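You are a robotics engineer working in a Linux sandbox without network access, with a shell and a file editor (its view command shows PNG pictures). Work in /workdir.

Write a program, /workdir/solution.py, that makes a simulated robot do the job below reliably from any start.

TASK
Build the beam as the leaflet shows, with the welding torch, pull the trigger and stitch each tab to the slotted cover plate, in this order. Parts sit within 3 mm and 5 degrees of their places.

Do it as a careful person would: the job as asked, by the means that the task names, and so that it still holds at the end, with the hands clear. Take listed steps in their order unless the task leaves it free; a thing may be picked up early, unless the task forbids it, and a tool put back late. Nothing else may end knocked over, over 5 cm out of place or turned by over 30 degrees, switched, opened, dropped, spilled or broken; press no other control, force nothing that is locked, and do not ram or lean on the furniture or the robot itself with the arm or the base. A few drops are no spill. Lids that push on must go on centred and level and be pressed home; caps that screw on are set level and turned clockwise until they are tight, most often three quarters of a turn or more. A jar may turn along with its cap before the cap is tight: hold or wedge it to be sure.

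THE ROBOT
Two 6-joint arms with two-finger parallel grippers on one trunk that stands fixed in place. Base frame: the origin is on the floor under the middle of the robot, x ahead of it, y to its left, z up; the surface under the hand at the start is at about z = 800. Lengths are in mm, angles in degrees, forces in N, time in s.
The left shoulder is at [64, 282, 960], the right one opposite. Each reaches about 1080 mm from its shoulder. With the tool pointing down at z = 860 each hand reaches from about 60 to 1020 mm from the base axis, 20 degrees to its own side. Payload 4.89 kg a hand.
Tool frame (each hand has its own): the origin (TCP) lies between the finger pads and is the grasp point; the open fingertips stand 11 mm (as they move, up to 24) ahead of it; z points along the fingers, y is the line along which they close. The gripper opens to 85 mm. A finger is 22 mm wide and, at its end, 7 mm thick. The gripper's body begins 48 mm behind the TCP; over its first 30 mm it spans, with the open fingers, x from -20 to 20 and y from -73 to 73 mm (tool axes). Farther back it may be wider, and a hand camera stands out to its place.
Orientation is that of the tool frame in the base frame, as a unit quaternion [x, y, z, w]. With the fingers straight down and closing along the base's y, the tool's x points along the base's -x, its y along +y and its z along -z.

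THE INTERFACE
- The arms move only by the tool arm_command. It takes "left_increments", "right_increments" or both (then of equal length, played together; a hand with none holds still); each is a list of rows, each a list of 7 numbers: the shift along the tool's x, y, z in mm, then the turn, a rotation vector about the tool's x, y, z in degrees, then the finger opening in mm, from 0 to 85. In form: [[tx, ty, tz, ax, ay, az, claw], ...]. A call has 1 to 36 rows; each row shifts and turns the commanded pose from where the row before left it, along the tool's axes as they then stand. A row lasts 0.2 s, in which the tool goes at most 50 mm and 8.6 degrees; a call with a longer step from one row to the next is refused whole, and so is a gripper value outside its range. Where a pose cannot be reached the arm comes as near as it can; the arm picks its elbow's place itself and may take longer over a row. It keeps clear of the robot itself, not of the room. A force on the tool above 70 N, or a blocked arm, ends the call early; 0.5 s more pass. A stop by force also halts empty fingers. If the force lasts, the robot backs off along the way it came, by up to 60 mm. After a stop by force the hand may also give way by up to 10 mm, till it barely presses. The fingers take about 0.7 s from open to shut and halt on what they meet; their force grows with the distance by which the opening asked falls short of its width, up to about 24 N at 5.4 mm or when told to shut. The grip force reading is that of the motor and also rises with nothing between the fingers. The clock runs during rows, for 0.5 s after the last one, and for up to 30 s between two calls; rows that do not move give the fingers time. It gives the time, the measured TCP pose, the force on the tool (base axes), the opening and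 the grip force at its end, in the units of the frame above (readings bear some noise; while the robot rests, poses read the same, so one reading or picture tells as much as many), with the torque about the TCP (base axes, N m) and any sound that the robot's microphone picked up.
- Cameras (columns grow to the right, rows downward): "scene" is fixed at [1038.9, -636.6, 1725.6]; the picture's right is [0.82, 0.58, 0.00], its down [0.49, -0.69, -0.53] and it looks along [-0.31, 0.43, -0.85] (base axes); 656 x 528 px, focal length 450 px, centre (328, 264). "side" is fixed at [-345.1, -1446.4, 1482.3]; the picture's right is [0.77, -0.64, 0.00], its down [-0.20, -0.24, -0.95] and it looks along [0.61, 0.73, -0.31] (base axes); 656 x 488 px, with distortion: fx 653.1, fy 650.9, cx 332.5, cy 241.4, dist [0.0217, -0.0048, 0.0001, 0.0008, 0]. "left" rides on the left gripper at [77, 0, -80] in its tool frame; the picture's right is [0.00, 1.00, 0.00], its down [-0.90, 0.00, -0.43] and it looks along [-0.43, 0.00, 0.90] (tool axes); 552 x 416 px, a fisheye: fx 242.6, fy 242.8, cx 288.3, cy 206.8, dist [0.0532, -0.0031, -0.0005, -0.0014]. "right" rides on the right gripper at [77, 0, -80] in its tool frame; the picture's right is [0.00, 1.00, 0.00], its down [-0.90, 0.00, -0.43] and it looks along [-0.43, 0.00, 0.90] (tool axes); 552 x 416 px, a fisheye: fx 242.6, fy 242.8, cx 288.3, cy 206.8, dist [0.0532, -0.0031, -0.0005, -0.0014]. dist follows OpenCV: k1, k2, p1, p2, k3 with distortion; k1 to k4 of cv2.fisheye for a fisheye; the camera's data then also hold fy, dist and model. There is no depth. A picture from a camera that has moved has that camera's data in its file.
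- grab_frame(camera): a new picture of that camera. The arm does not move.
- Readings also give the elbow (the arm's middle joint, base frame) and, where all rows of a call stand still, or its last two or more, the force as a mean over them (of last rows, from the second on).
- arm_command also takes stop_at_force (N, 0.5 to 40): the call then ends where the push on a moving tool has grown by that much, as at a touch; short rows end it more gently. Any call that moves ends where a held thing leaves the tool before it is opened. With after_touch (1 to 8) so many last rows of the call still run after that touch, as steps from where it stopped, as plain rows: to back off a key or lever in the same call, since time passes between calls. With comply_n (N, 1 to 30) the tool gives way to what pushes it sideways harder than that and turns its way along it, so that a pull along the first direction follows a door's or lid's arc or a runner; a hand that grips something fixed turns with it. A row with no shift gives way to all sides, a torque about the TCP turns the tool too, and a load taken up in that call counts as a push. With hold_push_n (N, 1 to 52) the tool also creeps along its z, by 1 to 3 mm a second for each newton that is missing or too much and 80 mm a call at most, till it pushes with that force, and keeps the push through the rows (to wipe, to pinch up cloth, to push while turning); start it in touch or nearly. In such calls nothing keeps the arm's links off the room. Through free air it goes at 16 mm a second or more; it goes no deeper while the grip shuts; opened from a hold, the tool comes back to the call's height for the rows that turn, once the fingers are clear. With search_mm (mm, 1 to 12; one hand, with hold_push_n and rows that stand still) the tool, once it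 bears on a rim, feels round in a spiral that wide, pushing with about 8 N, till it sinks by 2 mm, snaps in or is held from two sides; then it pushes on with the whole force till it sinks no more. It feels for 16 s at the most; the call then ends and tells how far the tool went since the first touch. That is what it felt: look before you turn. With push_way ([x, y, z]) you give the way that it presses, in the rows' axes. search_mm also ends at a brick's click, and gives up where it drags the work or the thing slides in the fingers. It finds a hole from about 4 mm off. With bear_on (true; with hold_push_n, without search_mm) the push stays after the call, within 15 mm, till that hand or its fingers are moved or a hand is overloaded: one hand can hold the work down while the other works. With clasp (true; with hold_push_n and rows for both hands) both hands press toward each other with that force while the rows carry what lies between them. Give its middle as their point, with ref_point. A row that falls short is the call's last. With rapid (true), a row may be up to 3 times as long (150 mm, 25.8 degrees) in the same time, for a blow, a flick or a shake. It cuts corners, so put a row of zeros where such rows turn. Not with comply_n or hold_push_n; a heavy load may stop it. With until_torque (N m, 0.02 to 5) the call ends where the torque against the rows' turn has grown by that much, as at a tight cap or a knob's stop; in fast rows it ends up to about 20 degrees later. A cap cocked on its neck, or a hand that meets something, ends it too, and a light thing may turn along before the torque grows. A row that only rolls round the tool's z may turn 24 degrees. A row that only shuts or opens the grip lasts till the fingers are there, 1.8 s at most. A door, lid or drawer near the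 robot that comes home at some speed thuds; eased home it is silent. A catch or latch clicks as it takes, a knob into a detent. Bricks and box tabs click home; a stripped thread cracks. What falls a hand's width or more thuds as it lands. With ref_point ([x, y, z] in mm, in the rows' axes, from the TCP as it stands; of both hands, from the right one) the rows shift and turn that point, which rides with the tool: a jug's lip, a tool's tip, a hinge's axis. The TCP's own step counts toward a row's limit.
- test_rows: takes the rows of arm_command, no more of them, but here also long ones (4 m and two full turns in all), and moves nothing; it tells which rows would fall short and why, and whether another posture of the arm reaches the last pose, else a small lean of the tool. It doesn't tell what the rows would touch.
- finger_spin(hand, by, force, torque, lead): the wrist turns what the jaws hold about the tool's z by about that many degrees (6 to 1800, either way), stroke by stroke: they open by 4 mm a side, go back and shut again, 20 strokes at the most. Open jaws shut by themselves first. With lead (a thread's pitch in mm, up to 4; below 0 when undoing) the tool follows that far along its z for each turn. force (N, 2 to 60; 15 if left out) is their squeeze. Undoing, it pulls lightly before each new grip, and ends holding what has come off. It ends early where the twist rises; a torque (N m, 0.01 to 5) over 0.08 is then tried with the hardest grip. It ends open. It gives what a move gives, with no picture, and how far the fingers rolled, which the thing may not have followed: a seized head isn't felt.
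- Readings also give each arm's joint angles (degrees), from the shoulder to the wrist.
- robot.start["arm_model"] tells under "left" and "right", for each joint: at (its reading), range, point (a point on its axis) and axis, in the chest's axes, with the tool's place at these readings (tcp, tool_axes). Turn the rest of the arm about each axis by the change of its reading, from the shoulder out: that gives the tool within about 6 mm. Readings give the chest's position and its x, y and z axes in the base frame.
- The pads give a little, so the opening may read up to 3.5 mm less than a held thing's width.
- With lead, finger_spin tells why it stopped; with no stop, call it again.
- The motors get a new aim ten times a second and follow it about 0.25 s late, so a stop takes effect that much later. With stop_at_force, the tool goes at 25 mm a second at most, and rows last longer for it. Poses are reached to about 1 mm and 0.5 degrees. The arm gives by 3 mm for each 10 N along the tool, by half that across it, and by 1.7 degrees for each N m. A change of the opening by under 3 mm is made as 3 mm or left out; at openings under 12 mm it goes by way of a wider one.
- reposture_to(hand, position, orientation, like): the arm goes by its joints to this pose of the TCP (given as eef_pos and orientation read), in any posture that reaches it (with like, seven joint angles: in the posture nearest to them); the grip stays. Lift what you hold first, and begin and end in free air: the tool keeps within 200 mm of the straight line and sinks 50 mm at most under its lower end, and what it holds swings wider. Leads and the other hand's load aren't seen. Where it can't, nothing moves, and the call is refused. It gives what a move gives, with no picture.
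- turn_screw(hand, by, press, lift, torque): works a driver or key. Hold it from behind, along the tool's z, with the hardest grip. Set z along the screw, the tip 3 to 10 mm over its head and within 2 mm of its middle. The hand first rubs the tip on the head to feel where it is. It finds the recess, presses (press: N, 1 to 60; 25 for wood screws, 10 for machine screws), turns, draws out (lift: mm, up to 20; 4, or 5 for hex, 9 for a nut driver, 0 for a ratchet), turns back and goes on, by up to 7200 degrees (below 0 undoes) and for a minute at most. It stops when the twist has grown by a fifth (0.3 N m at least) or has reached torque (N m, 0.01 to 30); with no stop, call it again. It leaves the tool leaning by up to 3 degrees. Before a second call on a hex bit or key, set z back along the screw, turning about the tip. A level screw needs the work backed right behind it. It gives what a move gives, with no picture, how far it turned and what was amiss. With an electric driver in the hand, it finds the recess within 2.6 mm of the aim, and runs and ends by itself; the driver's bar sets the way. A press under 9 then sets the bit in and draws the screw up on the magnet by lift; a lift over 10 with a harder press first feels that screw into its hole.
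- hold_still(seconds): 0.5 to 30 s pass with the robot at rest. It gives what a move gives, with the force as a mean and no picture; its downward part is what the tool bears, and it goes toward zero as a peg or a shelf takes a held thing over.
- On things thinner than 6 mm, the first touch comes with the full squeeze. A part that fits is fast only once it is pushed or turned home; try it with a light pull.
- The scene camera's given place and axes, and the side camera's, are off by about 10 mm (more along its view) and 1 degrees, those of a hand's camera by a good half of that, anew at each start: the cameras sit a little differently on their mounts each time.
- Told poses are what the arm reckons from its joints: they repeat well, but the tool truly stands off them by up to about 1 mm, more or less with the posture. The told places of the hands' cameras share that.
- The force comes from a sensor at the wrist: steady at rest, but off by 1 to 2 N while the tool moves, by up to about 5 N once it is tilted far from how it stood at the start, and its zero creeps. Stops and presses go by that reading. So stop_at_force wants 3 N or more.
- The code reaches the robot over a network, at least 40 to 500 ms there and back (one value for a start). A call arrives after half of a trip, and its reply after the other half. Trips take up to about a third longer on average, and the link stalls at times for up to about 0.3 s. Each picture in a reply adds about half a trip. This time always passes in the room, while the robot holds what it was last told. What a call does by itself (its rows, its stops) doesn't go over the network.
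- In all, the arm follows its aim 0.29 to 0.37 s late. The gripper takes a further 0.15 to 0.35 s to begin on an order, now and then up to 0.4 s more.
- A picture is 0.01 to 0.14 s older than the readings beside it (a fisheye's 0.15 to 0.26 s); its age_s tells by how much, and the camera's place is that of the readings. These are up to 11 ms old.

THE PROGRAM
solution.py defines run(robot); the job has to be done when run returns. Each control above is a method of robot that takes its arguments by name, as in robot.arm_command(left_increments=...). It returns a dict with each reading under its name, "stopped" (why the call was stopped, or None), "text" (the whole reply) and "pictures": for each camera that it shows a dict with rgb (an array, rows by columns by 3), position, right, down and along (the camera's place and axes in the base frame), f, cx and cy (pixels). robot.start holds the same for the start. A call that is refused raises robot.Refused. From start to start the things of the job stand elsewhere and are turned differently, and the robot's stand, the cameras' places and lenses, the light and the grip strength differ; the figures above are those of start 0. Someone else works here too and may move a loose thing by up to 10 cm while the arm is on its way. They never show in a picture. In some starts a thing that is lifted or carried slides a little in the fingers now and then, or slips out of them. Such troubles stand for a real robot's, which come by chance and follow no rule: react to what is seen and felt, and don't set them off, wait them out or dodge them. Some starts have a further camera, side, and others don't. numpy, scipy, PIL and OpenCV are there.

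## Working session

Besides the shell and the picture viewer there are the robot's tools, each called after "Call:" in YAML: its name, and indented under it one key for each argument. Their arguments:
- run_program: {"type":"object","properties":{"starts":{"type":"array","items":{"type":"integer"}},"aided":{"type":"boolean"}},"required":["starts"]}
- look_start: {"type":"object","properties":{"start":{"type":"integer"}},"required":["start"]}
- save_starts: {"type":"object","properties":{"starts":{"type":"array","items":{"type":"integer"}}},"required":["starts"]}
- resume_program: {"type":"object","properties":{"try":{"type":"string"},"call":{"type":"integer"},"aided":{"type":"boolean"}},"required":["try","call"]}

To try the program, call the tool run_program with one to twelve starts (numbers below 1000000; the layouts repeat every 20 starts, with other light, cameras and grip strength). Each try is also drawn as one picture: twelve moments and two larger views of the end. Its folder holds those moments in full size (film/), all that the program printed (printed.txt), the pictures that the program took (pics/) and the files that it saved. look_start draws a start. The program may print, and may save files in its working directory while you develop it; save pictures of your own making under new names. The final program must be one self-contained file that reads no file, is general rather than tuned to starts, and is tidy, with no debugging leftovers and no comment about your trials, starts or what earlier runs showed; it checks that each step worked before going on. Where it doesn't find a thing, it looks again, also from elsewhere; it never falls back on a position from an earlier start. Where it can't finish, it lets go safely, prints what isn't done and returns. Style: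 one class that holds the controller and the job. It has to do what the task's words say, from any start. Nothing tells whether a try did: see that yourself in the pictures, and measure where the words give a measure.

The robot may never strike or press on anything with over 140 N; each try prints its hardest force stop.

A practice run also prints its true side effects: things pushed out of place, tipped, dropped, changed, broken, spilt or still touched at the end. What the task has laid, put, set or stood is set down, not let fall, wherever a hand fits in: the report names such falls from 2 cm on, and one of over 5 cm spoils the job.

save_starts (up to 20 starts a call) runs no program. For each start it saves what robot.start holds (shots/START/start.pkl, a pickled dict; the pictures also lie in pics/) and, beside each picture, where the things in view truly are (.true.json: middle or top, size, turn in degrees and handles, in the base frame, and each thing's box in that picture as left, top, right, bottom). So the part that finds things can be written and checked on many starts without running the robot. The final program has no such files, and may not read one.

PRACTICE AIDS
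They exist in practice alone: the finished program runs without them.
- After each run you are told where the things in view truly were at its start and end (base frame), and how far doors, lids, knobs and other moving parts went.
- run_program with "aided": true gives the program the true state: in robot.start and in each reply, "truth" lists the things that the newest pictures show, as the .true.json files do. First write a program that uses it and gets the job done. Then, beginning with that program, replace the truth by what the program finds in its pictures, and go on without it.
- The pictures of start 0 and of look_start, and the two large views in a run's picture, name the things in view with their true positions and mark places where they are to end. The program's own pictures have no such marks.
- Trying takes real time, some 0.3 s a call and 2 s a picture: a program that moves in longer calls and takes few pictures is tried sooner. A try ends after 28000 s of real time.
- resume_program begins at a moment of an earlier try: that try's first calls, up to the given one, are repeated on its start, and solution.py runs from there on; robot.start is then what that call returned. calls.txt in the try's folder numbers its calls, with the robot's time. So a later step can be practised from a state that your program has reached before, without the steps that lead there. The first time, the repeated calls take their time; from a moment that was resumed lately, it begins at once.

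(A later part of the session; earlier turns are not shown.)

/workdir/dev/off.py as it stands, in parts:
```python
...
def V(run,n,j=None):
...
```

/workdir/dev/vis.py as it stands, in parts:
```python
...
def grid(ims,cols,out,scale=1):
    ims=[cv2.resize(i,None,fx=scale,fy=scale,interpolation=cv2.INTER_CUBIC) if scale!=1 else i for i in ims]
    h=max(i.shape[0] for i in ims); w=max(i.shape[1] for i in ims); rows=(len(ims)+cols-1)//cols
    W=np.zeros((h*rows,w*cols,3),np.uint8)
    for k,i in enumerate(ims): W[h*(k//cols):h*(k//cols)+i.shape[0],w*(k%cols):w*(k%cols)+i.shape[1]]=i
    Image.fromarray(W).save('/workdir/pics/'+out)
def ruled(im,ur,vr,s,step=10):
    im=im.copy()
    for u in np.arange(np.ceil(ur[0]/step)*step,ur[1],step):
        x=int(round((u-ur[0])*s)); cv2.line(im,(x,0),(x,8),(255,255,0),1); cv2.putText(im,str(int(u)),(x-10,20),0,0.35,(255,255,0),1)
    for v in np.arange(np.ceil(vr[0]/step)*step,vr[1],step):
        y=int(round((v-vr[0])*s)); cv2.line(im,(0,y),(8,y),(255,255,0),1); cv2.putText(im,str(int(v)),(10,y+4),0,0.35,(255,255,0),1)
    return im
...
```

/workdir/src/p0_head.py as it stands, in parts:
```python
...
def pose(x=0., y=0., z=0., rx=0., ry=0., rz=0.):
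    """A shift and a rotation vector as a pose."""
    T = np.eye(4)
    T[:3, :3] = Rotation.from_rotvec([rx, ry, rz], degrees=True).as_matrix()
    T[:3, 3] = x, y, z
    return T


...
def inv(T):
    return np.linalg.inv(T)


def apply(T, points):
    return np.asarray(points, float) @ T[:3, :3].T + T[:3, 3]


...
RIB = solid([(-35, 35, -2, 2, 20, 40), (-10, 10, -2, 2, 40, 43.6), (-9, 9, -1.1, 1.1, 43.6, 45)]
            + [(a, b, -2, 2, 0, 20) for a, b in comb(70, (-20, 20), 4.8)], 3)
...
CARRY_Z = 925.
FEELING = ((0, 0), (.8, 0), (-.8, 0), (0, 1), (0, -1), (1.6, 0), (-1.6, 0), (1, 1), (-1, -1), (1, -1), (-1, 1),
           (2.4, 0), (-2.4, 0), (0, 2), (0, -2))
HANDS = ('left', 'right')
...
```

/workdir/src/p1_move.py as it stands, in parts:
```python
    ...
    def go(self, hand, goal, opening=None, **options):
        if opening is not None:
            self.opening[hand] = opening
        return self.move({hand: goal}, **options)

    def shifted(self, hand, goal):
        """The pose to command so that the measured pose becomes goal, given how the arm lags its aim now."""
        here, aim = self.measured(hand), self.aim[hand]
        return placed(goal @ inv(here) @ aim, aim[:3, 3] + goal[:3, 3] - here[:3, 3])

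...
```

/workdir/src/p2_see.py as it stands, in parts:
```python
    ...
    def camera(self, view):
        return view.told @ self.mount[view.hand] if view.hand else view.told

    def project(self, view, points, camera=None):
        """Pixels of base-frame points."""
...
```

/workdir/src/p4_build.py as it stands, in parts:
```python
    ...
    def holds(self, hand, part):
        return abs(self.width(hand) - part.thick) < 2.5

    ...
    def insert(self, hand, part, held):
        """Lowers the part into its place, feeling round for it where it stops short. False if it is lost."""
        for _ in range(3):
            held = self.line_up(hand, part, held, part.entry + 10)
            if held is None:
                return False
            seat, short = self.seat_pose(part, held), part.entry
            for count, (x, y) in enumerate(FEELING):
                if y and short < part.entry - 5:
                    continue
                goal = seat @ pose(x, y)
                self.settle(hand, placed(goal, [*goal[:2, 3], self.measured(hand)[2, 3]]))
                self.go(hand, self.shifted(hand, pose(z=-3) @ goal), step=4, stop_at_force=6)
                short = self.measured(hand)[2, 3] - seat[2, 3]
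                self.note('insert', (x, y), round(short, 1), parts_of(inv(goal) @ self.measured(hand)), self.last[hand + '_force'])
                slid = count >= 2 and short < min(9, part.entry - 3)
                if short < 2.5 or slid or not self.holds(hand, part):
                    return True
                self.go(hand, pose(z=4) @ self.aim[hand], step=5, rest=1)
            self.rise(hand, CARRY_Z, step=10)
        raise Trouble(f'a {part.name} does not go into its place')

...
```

```bash
cd /workdir; for s in 8 15; do echo == $s; grep -v " pic " runs/033_start$s/log.txt | cut -c1-150; done; for s in 6 2; do echo == $s; grep -E "insert \(|MOVE|mounts" runs/033_start$s/log.txt | cut -c1-150; done
```

```text
== 8
97s locate rail [-0.15  0.07  0.01 -0.01  0.01  0.02] 0.76
118s in hand [ 0.   0.   0.   0.  -0.  -0.1] 0.86
121s in hand [ 0.    0.04 -0.    0.    0.   -0.04] 0.82
131s insert (0, 0) 0.2 [-0.34 -0.09 -0.21 -0.1   0.01  0.22] [0.7, -0.3, -2.1]
137s seated [-0.28  0.23  0.73 -0.16 -0.31 -0.09] 0.73
141s locate rail [-0.3   0.21  0.02 -0.02  0.01 -0.09] 0.79
162s in hand [-0.   -0.56  0.   -0.    0.    0.14] 0.67
165s in hand [0.   0.01 0.   0.   0.   0.1 ] 0.72
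174s insert (0, 0) 14.0 [  0.28  -0.19 -14.02   0.21  -0.1   -0.06] [0.4, -0.3, -2.5]
184s insert (0.8, 0) 15.8 [  0.68  -0.08 -15.82   0.12  -0.19  -0.06] [0.4, -0.3, -2.3]
193s insert (-0.8, 0) 15.1 [  0.88  -0.29 -15.12  -0.36  -0.02  -0.06] [0.1, 0.5, -1.8]
202s insert (0, 1) 16.1 [ -0.22  -0.08 -16.12   0.29   0.3    0.43] [0.4, -0.2, -2.2]
212s insert (0, -1) 2.6 [-0.14  0.53 -2.63  0.21 -0.1  -0.06] [0.3, -0.1, -2.1]
218s seated [-0.15  0.22  0.77 -0.16 -0.38  0.27] 0.83
222s locate rib [ 0.18  0.18 -0.   -0.02 -0.   -0.04] 0.79
243s in hand [ 0.   -0.12 -0.   -0.   -0.   -0.  ] 0.87
246s in hand [ 0.   -0.01  0.    0.   -0.    0.02] 0.87
256s insert (0, 0) 7.4 [ 0.04  0.24 -7.4   0.   -0.07  0.14] [0.3, -0.3, 1.1]
266s insert (0.8, 0) 7.3 [ 0.44 -0.25 -7.3   0.   -0.07  0.14] [0.2, -0.1, 0.2]
275s insert (-0.8, 0) 7.2 [ 0.04 -0.26 -7.19 -0.11  0.28  0.25] [-2.8, 0.2, 1.1]
281s seated [-1.28 -0.01 -0.2  -0.58  0.23  0.08] 0.81
285s locate rib [-0.02  0.15  0.   -0.03 -0.    0.04] 0.81
307s in hand [ 0.   -0.13  0.    0.    0.   -0.01] 0.96
309s in hand [-0.   -0.01 -0.    0.    0.   -0.01] 0.95
320s insert (0, 0) 0.2 [-0.07 -0.14 -0.2   0.19  0.04 -0.04] [0.6, 0.1, 0.6]
326s seated [ 0.3   0.28  0.12  0.    0.07 -0.06] 0.85
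331s locate rib [ 0.02  0.07  0.   -0.01  0.01  0.03] 0.81
352s in hand [ 0.   -0.16 -0.    0.   -0.   -0.02] 0.93
355s in hand [ 0.    0.02  0.    0.    0.   -0.01] 0.95
366s insert (0, 0) -0.2 [ 0.45  1.23  0.2  -0.02 -0.07  0.04] [0.7, 0.2, 0.3]
372s seated [ 0.99 -0.14  3.45 -0.27  0.22 -0.06] 0.84
377s locate rib [-0.05 -0.03  0.   -0.    0.    0.04] 0.83
398s in hand [ 0.    0.08  0.   -0.    0.   -0.01] 0.83
401s in hand [ 0.    0.01  0.   -0.    0.   -0.01] 0.8
411s insert (0, 0) 6.5 [-0.21  0.18 -6.5  -0.46  0.06  0.12] [0.9, -0.3, 0.7]
420s insert (0.8, 0) 6.4 [-0.11 -0.11 -6.4  -0.46  0.06  0.12] [0.6, -0.4, -0.1]
430s insert (-0.8, 0) 6.3 [ 0.49  0.08 -6.3   0.34  0.07 -0.11] [-3.3, -0.8, 0.9]
436s seated [-0.94 -0.09 -0.48 -0.24  0.39  0.13] 0.9
439s locate cover plate [-0.01  0.11  0.02  0.01 -0.1  -0.09] 0.94
460s in hand [ 0.01 -0.11  0.56  0.1   0.03  0.06] 0.85
463s in hand [0.04 0.04 0.1  0.06 0.04 0.04] 0.88
472s insert (0, 0) 0.5 [-0.61  0.38 -0.48 -0.1  -0.13 -0.06] [0.4, 0.2, -3.1]
478s seated [-1.01 -0.53  0.93 -0.73  0.15  0.11] 0.89
478s mounts [ 1.47  0.94 -7.33  0.35  0.4  -0.11] [ 9.37  2.01 -8.9  -0.4   0.16  0.13] jig [ 585.01 -135.36  800.      0.      0.     90.04]
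== 15
102s locate rail [-0.22  0.05  0.01 -0.01 -0.   -0.07] 0.89
125s in hand [ 0.   -0.21  0.   -0.   -0.    0.1 ] 0.8
128s in hand [ 0.    0.1   0.    0.   -0.    0.01] 0.81
139s insert (0, 0) 5.0 [ 0.11  0.45 -5.01  0.04  0.03 -0.04] [-0.5, 0.2, -1.4]
149s insert (0.8, 0) 5.3 [ 0.01  0.35 -5.31 -0.04 -0.21  0.12] [-1.6, -3.5, -1.8]
159s insert (-0.8, 0) 5.2 [ 0.21 -0.05 -5.21 -0.12  0.03 -0.04] [-0.2, 0.9, -1.5]
166s seated [ 0.06  0.26  1.82 -0.05 -0.22  0.13] 0.74
170s locate rail [-0.17  0.26  0.02 -0.02  0.01 -0.09] 0.8
194s in hand [ 0.   -0.22 -0.   -0.    0.   -0.06] 0.8
197s in hand [ 0.   -0.02  0.   -0.   -0.    0.06] 0.76
207s insert (0, 0) 8.7 [ 0.91  0.46 -8.72  0.09 -0.13 -0.05] [-0.6, -0.3, -1.8]
218s insert (0.8, 0) 8.9 [ 0.11  0.36 -8.92 -0.07  0.03 -0.05] [-0.5, 0.1, -0.8]
228s insert (-0.8, 0) 9.0 [ 0.11  0.55 -9.01 -0.07 -0.13  0.03] [-0.1, -0.6, -1.9]
238s insert (0, 1) 9.6 [-0.19  0.36 -9.61  0.09 -0.13 -0.21] [-1.0, -0.2, -1.8]
249s insert (0, -1) 9.2 [-0.79  0.15 -9.21 -0.07 -0.3  -0.05] [-0.1, -0.1, -1.5]
259s insert (1.6, 0) 2.0 [-0.64  0.33 -2.02  0.01  0.27  0.19] [-0.6, -0.4, -1.3]
266s seated [ 0.6  -0.06  0.88  0.22  0.16 -0.05] 0.83
277s locate rib [-0.01  0.31  0.01 -0.02 -0.   -0.22] 0.87
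300s in hand [-0.    0.12  0.    0.   -0.    0.01] 0.9
302s in hand [ 0.   -0.07  0.   -0.   -0.    0.  ] 0.91
315s insert (0, 0) -0.3 [-0.33 -0.25  0.3   0.06 -0.1  -0.14] [-1.4, 0.0, 0.8]
321s seated [-0.99 -0.16  0.09 -0.57  0.04  0.02] 0.88
326s locate rib [-0.19  0.17  0.01  0.02  0.01 -0.14] 0.82
349s in hand [ 0.    0.01  0.   -0.    0.    0.09] 0.85
352s in hand [ 0.   -0.04  0.    0.   -0.    0.12] 0.93
364s insert (0, 0) -0.1 [ 0.13 -0.09  0.09  0.15 -0.24  0.12] [-1.1, 0.5, 0.3]
370s seated [ 0.33  0.47  0.42  0.28 -0.13 -0.16] 0.89
380s locate rib [-0.02  0.    0.01  0.01  0.    0.04] 0.8
403s in hand [ 0.    0.18  0.   -0.    0.    0.02] 0.86
406s in hand [-0.    0.04  0.    0.    0.    0.03] 0.87
418s insert (0, 0) 9.3 [-0.56  0.07 -9.31  0.01 -0.    0.1 ] [-0.1, -0.7, 0.7]
428s insert (0.8, 0) 9.1 [ 0.14  0.28 -9.11  0.01  0.11  0.21] [0.4, -0.3, 0.7]
438s insert (-0.8, 0) 9.0 [-0.06  0.27 -9.01  0.01 -0.12 -0.02] [-0.7, -0.5, 0.4]
448s insert (1.6, 0) 9.1 [-0.36 -0.12 -9.11  0.01 -0.   -0.02] [3.6, -1.4, -1.1]
459s insert (-1.6, 0) 9.2 [ 0.44 -0.23 -9.21  0.    0.23  0.21] [-4.1, -0.4, 0.2]
469s insert (2.4, 0) 10.0 [ -0.16  -0.01 -10.01   0.01  -0.    -0.13] [6.1, -1.0, -1.0]
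479s insert (-2.4, 0) 10.6 [ -0.26  -0.14 -10.61   0.12  -0.35   0.1 ] [-5.7, 0.7, 0.2]
485s in hand [0.   0.04 0.   0.   0.   0.03] 0.83
488s in hand [ 0.   -0.13  0.    0.   -0.    0.03] 0.81
498s insert (0, 0) 29.7 [ -0.32   0.1  -29.71   0.01  -0.23  -0.15] [-0.4, -0.3, 0.6]
509s insert (0.8, 0) 29.6 [ -0.32  -0.09 -29.61  -0.22  -0.46   0.31] [-0.3, -0.3, 0.1]
520s insert (-0.8, 0) 9.9 [-0.42  0.1  -9.91  0.12 -0.23 -0.15] [0.0, -0.2, -0.5]
530s insert (1.6, 0) 10.0 [ -0.22  -0.09 -10.01   0.12   0.11   0.08] [1.3, 0.2, 0.3]
540s insert (-1.6, 0) 9.2 [-0.22 -0.1  -9.21  0.35 -0.35  0.08] [-3.4, 1.7, 0.2]
550s insert (2.4, 0) 9.9 [-0.82  0.31 -9.91  0.12 -0.12 -0.03] [1.4, 0.0, 0.4]
561s insert (-2.4, 0) 10.2 [ -0.42   0.39 -10.21   0.01  -0.23  -0.03] [-4.1, -0.8, 0.0]
567s in hand [ 0.    0.11  0.   -0.    0.   -0.01] 0.78
570s in hand [-0.   -0.07  0.   -0.   -0.    0.04] 0.83
580s insert (0, 0) 29.1 [ -1.41  -0.11 -29.11  -0.11   0.11  -0.04] [-0.3, -0.3, -0.1]
590s insert (0.8, 0) 29.3 [ -0.11   0.1  -29.31   0.23  -0.12  -0.16] [-0.1, -0.2, 0.6]
602s insert (-0.8, 0) 9.8 [-0.61 -0.41 -9.81 -0.22 -0.35  0.19] [0.0, 0.4, 0.0]
612s insert (1.6, 0) 10.3 [  0.49   0.   -10.31   0.23   0.23   0.07] [1.6, -0.6, 0.4]
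622s insert (-1.6, 0) 8.8 [-0.01 -0.51 -8.81  0.01 -0.12  0.07] [-3.1, 0.1, 0.3]
629s seated [-0.24  0.31  0.61  0.23 -0.01 -0.03] 0.89
634s locate rib [ 0.1  -0.12  0.   -0.01 -0.01  0.08] 0.81
658s in hand [-0.    0.08  0.   -0.   -0.    0.02] 0.83
661s in hand [-0.   -0.2   0.   -0.   -0.    0.06] 0.92
673s insert (0, 0) -0.3 [-0.5   0.08  0.3  -0.28  0.28 -0.38] [-1.1, 0.5, 0.4]
680s seated [ 0.3  -0.01  2.29 -0.2  -0.03  0.03] 0.89
690s locate cover plate [ 0.   -0.04  0.09  0.02 -0.16 -0.02] 0.94
713s in hand [-0.03  0.03  1.08  0.11  0.02  0.03] 0.81
717s in hand [ 0.2  -0.09 -0.21  0.04  0.02 -0.11] 0.84
727s insert (0, 0) 0.8 [ 0.29  0.33 -0.76 -0.22 -0.1  -0.05] [-1.2, -0.1, -1.8]
733s seated [ 0.39 -0.01  0.84 -0.85  0.36  0.08] 0.97
733s mounts [ -3.01  -4.42 -14.77  -0.24  -0.45   0.18] [-3.47  0.86  5.58 -0.32  0.02  0.18] jig [ 735.3  -137.17  800.      0.      0.     89.91]
== 6
143s insert (0, 0) 10.6 [  0.26   0.38 -10.62  -0.09  -0.75  -0.19] [0.5, -0.3, -2.5]
154s insert (0.8, 0) 0.1 [-0.4  -0.31 -0.12 -0.09 -0.1   0.05] [-0.3, 0.0, 0.0]
200s insert (0, 0) -0.3 [ 0.24  0.48  0.29  0.22 -0.17  0.02] [-0.2, -0.5, -1.2]
246s insert (0, 0) 0.4 [ 0.47  0.46 -0.4   0.17 -0.28 -0.38] [0.0, -0.4, 0.9]
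293s insert (0, 0) 0.2 [-0.01 -0.02 -0.2   0.09  0.16  0.06] [0.6, -0.7, 1.6]
340s insert (0, 0) 0.0 [ 0.23  0.49 -0.    0.19  0.13 -0.46] [0.7, -0.1, 1.3]
387s insert (0, 0) 0.0 [ 0.41  0.26 -0.   -0.21  0.05 -0.12] [0.5, 0.3, 0.9]
432s insert (0, 0) 0.5 [-0.3   0.6  -0.52  0.05 -0.24 -0.23] [-0.5, 0.0, -1.8]
438s mounts [ 3.01 -2.   -1.97  0.28  0.11 -0.03] [ 0.84  2.   -5.73 -0.04  0.23  0.32] jig [585.06 -36.23 800.     0.     0.    89.84]
== 2
134s insert (0, 0) 5.0 [ 0.22  0.79 -5.03  0.05 -0.01 -0.02] [0.8, 1.0, -1.6]
137s insert (0.8, 0) 5.1 [-0.18  0.09 -5.13  0.05 -0.01 -0.02] [0.3, 0.8, -1.6]
146s insert (-0.8, 0) 5.3 [ 0.42 -0.11 -5.33 -0.11 -0.01  0.06] [0.4, 5.5, -2.0]
190s insert (0, 0) 0.2 [ 0.46  0.11 -0.21 -0.36 -0.33 -0.1 ] [0.2, 0.9, -1.2]
233s insert (0, 0) 0.0 [-0.07 -0.05 -0.    0.19  0.04 -0.04] [0.3, 1.0, 1.9]
276s insert (0, 0) 0.2 [ 0.51 -0.75 -0.2  -0.33 -0.08  0.13] [1.0, 1.8, 1.4]
320s insert (0, 0) 0.0 [-0.15  0.58 -0.   -0.01 -0.07  0.09] [0.8, 1.2, 1.7]
364s insert (0, 0) -0.1 [-0.37 -0.3   0.09 -0.1   0.08 -0.15] [0.5, 1.4, 1.7]
406s insert (0, 0) 0.6 [-0.11  0.82 -0.56  0.08 -0.17  0.08] [1.0, 0.6, -2.4]
412s mounts [ 6.24 -1.76  3.56  0.15  0.33 -0.68] [0.87 2.98 6.32 0.32 0.81 0.99] jig [ 585.51 -135.48  800.      0.      0.     90.02]
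```

```bash
cd /workdir; python - <<'E'
s=open('src/p4_build.py').read()
s=s.replace("""            for count, (x, y) in enumerate(FEELING):
                if y and short < part.entry - 5:
""","""            for x, y in FEELING:
                if y and short < part.entry - 2.5:
""")
s=s.replace("""                slid = count >= 2 and short < min(9, part.entry - 3)
                if short < 2.5 or slid or not self.holds(hand, part):
                    return True
                self.go(hand, pose(z=4) @ self.aim[hand], step=5, rest=1)
            self.rise""","""                if short < (15 if part.model is RIB else 2.5) or not self.holds(hand, part):
                    return True
                self.go(hand, pose(z=4) @ self.aim[hand], step=5, rest=1)
            if short < part.entry - 2.5:
                self.go(hand, self.shifted(hand, pose(z=-3) @ seat), step=4, stop_at_force=6)
                return True
            self.rise""")
open('src/p4_build.py','w').write(s)
s=open('src/p0_head.py').read()
s=s.replace("""(1, -1), (-1, 1),
           (2.4, 0), (-2.4, 0), (0, 2), (0, -2))""","""(1, -1), (-1, 1))""")
open('src/p0_head.py','w').write(s)
E
grep " pic " runs/033_start6/log.txt | tail -8; cat > dev/t7.py <<'E'
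from off import *
import re
def lastpics(run,k=7):
    n=len(glob.glob(f'/workdir/runs/{run}/v*.pkl')); return range(n-k+1,n+1)
if __name__=='__main__':
    ims=[V('033_start6',n)[1].raw for n in lastpics('033_start6')]+[V('033_start15',n)[1].raw for n in lastpics('033_start15')][::3][:2]
    grid(ims,3,'a.png')
E
cd dev; python t7.py
```

```text
438s pic 43 left seated look_beside look_from
447s pic 44 right <module> run look_from
451s pic 45 right run look_at look_from
456s pic 46 right run look_at look_from
458s pic 47 right run look_at look_from
461s pic 48 right run look_at look_from
464s pic 49 right run look_at look_from
467s pic 50 right run look_at look_from
```

View /workdir/pics/a.png

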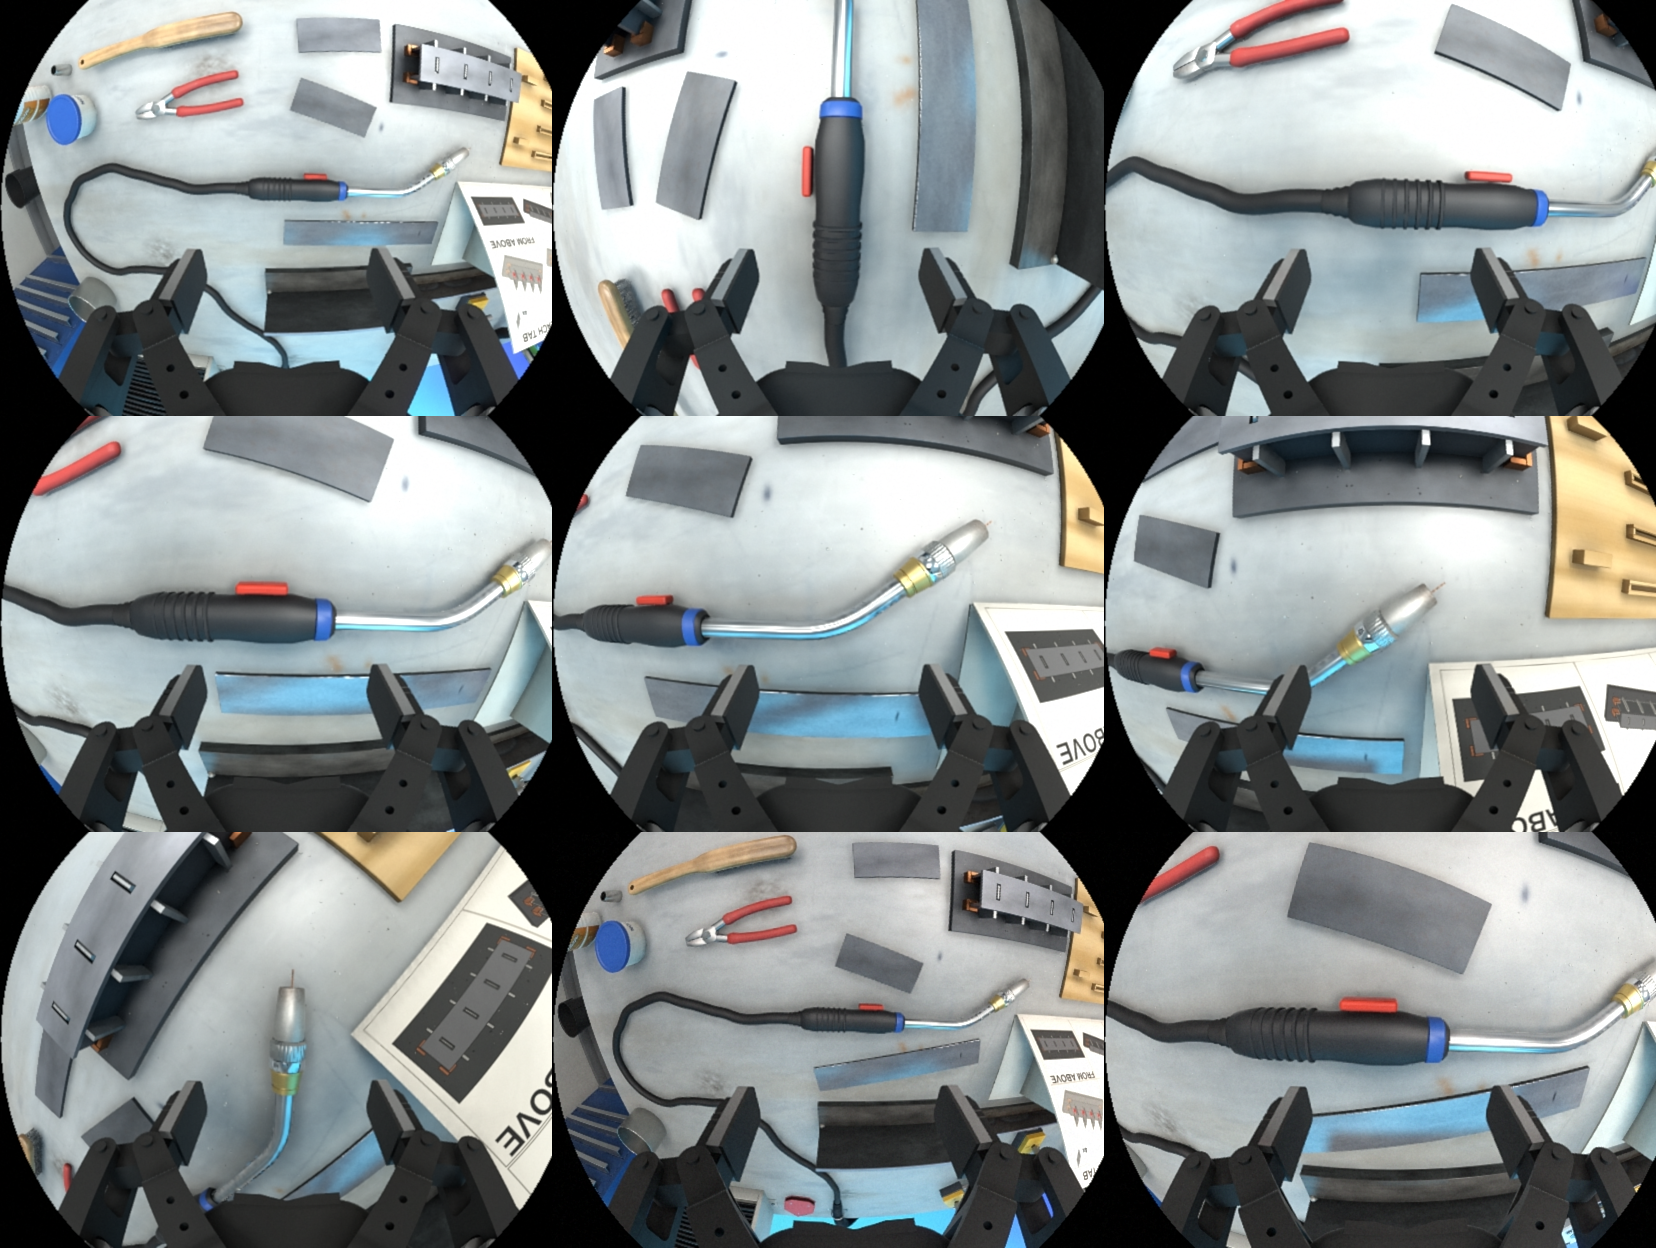

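```bash
cd /workdir; cat >> dev/off.py <<'E'
from vis import ruled
def rect(j,v,T,ur,vr,s=5,z=0,step=10,gam=.7):
    U,W=np.meshgrid(np.arange(ur[0],ur[1],1/s),np.arange(vr[0],vr[1],1/s))
    q=j.project(v,apply(T,np.stack([U,W,0*U+z],-1))).astype(np.float32)
    im=(255*np.clip(cv2.remap(v.rgb,q[...,0],q[...,1],cv2.INTER_CUBIC)*.85,0,1)**gam).astype(np.uint8)
    im=ruled(im,ur,vr,s,step)
    return im
E
cat > dev/t8.py <<'E'
from off import *
T=pose(782,-311,815,rz=87.7)
ims=[]
for n,ur in ((46,(-110,70)),(47,(-20,160)),(45,(-50,130))):
    j,v=V('033_start6',n); ims.append(rect(j,v,T,ur,(-30,40),8,gam=.55))
    print(apply(inv(T),j.camera(v)[:3,3]))
grid(ims,1,'a.png')
ims=[]
N=T@pose(315.3,92.5,-2.5,rz=38)
for n in (49,50):
    j,v=V('033_start6',n); ims.append(rect(j,v,N,(-170,10),(-25,35),8,gam=.9)); print(apply(inv(N),j.camera(v)[:3,3]))
j,v=V('033_start6',48); ims.append(rect(j,v,T,(90,270),(-20,60),8,z=-1.5,gam=.9))
grid(ims,1,'b.png')
E
cd dev; python t8.py
```

```text
[-31.43  29.98 173.82]
[ 57.85  72.82 160.8 ]
[ 49.22   0.68 174.38]
[-20.12  37.64 173.5 ]
[ -1.87   4.2  173.81]
```

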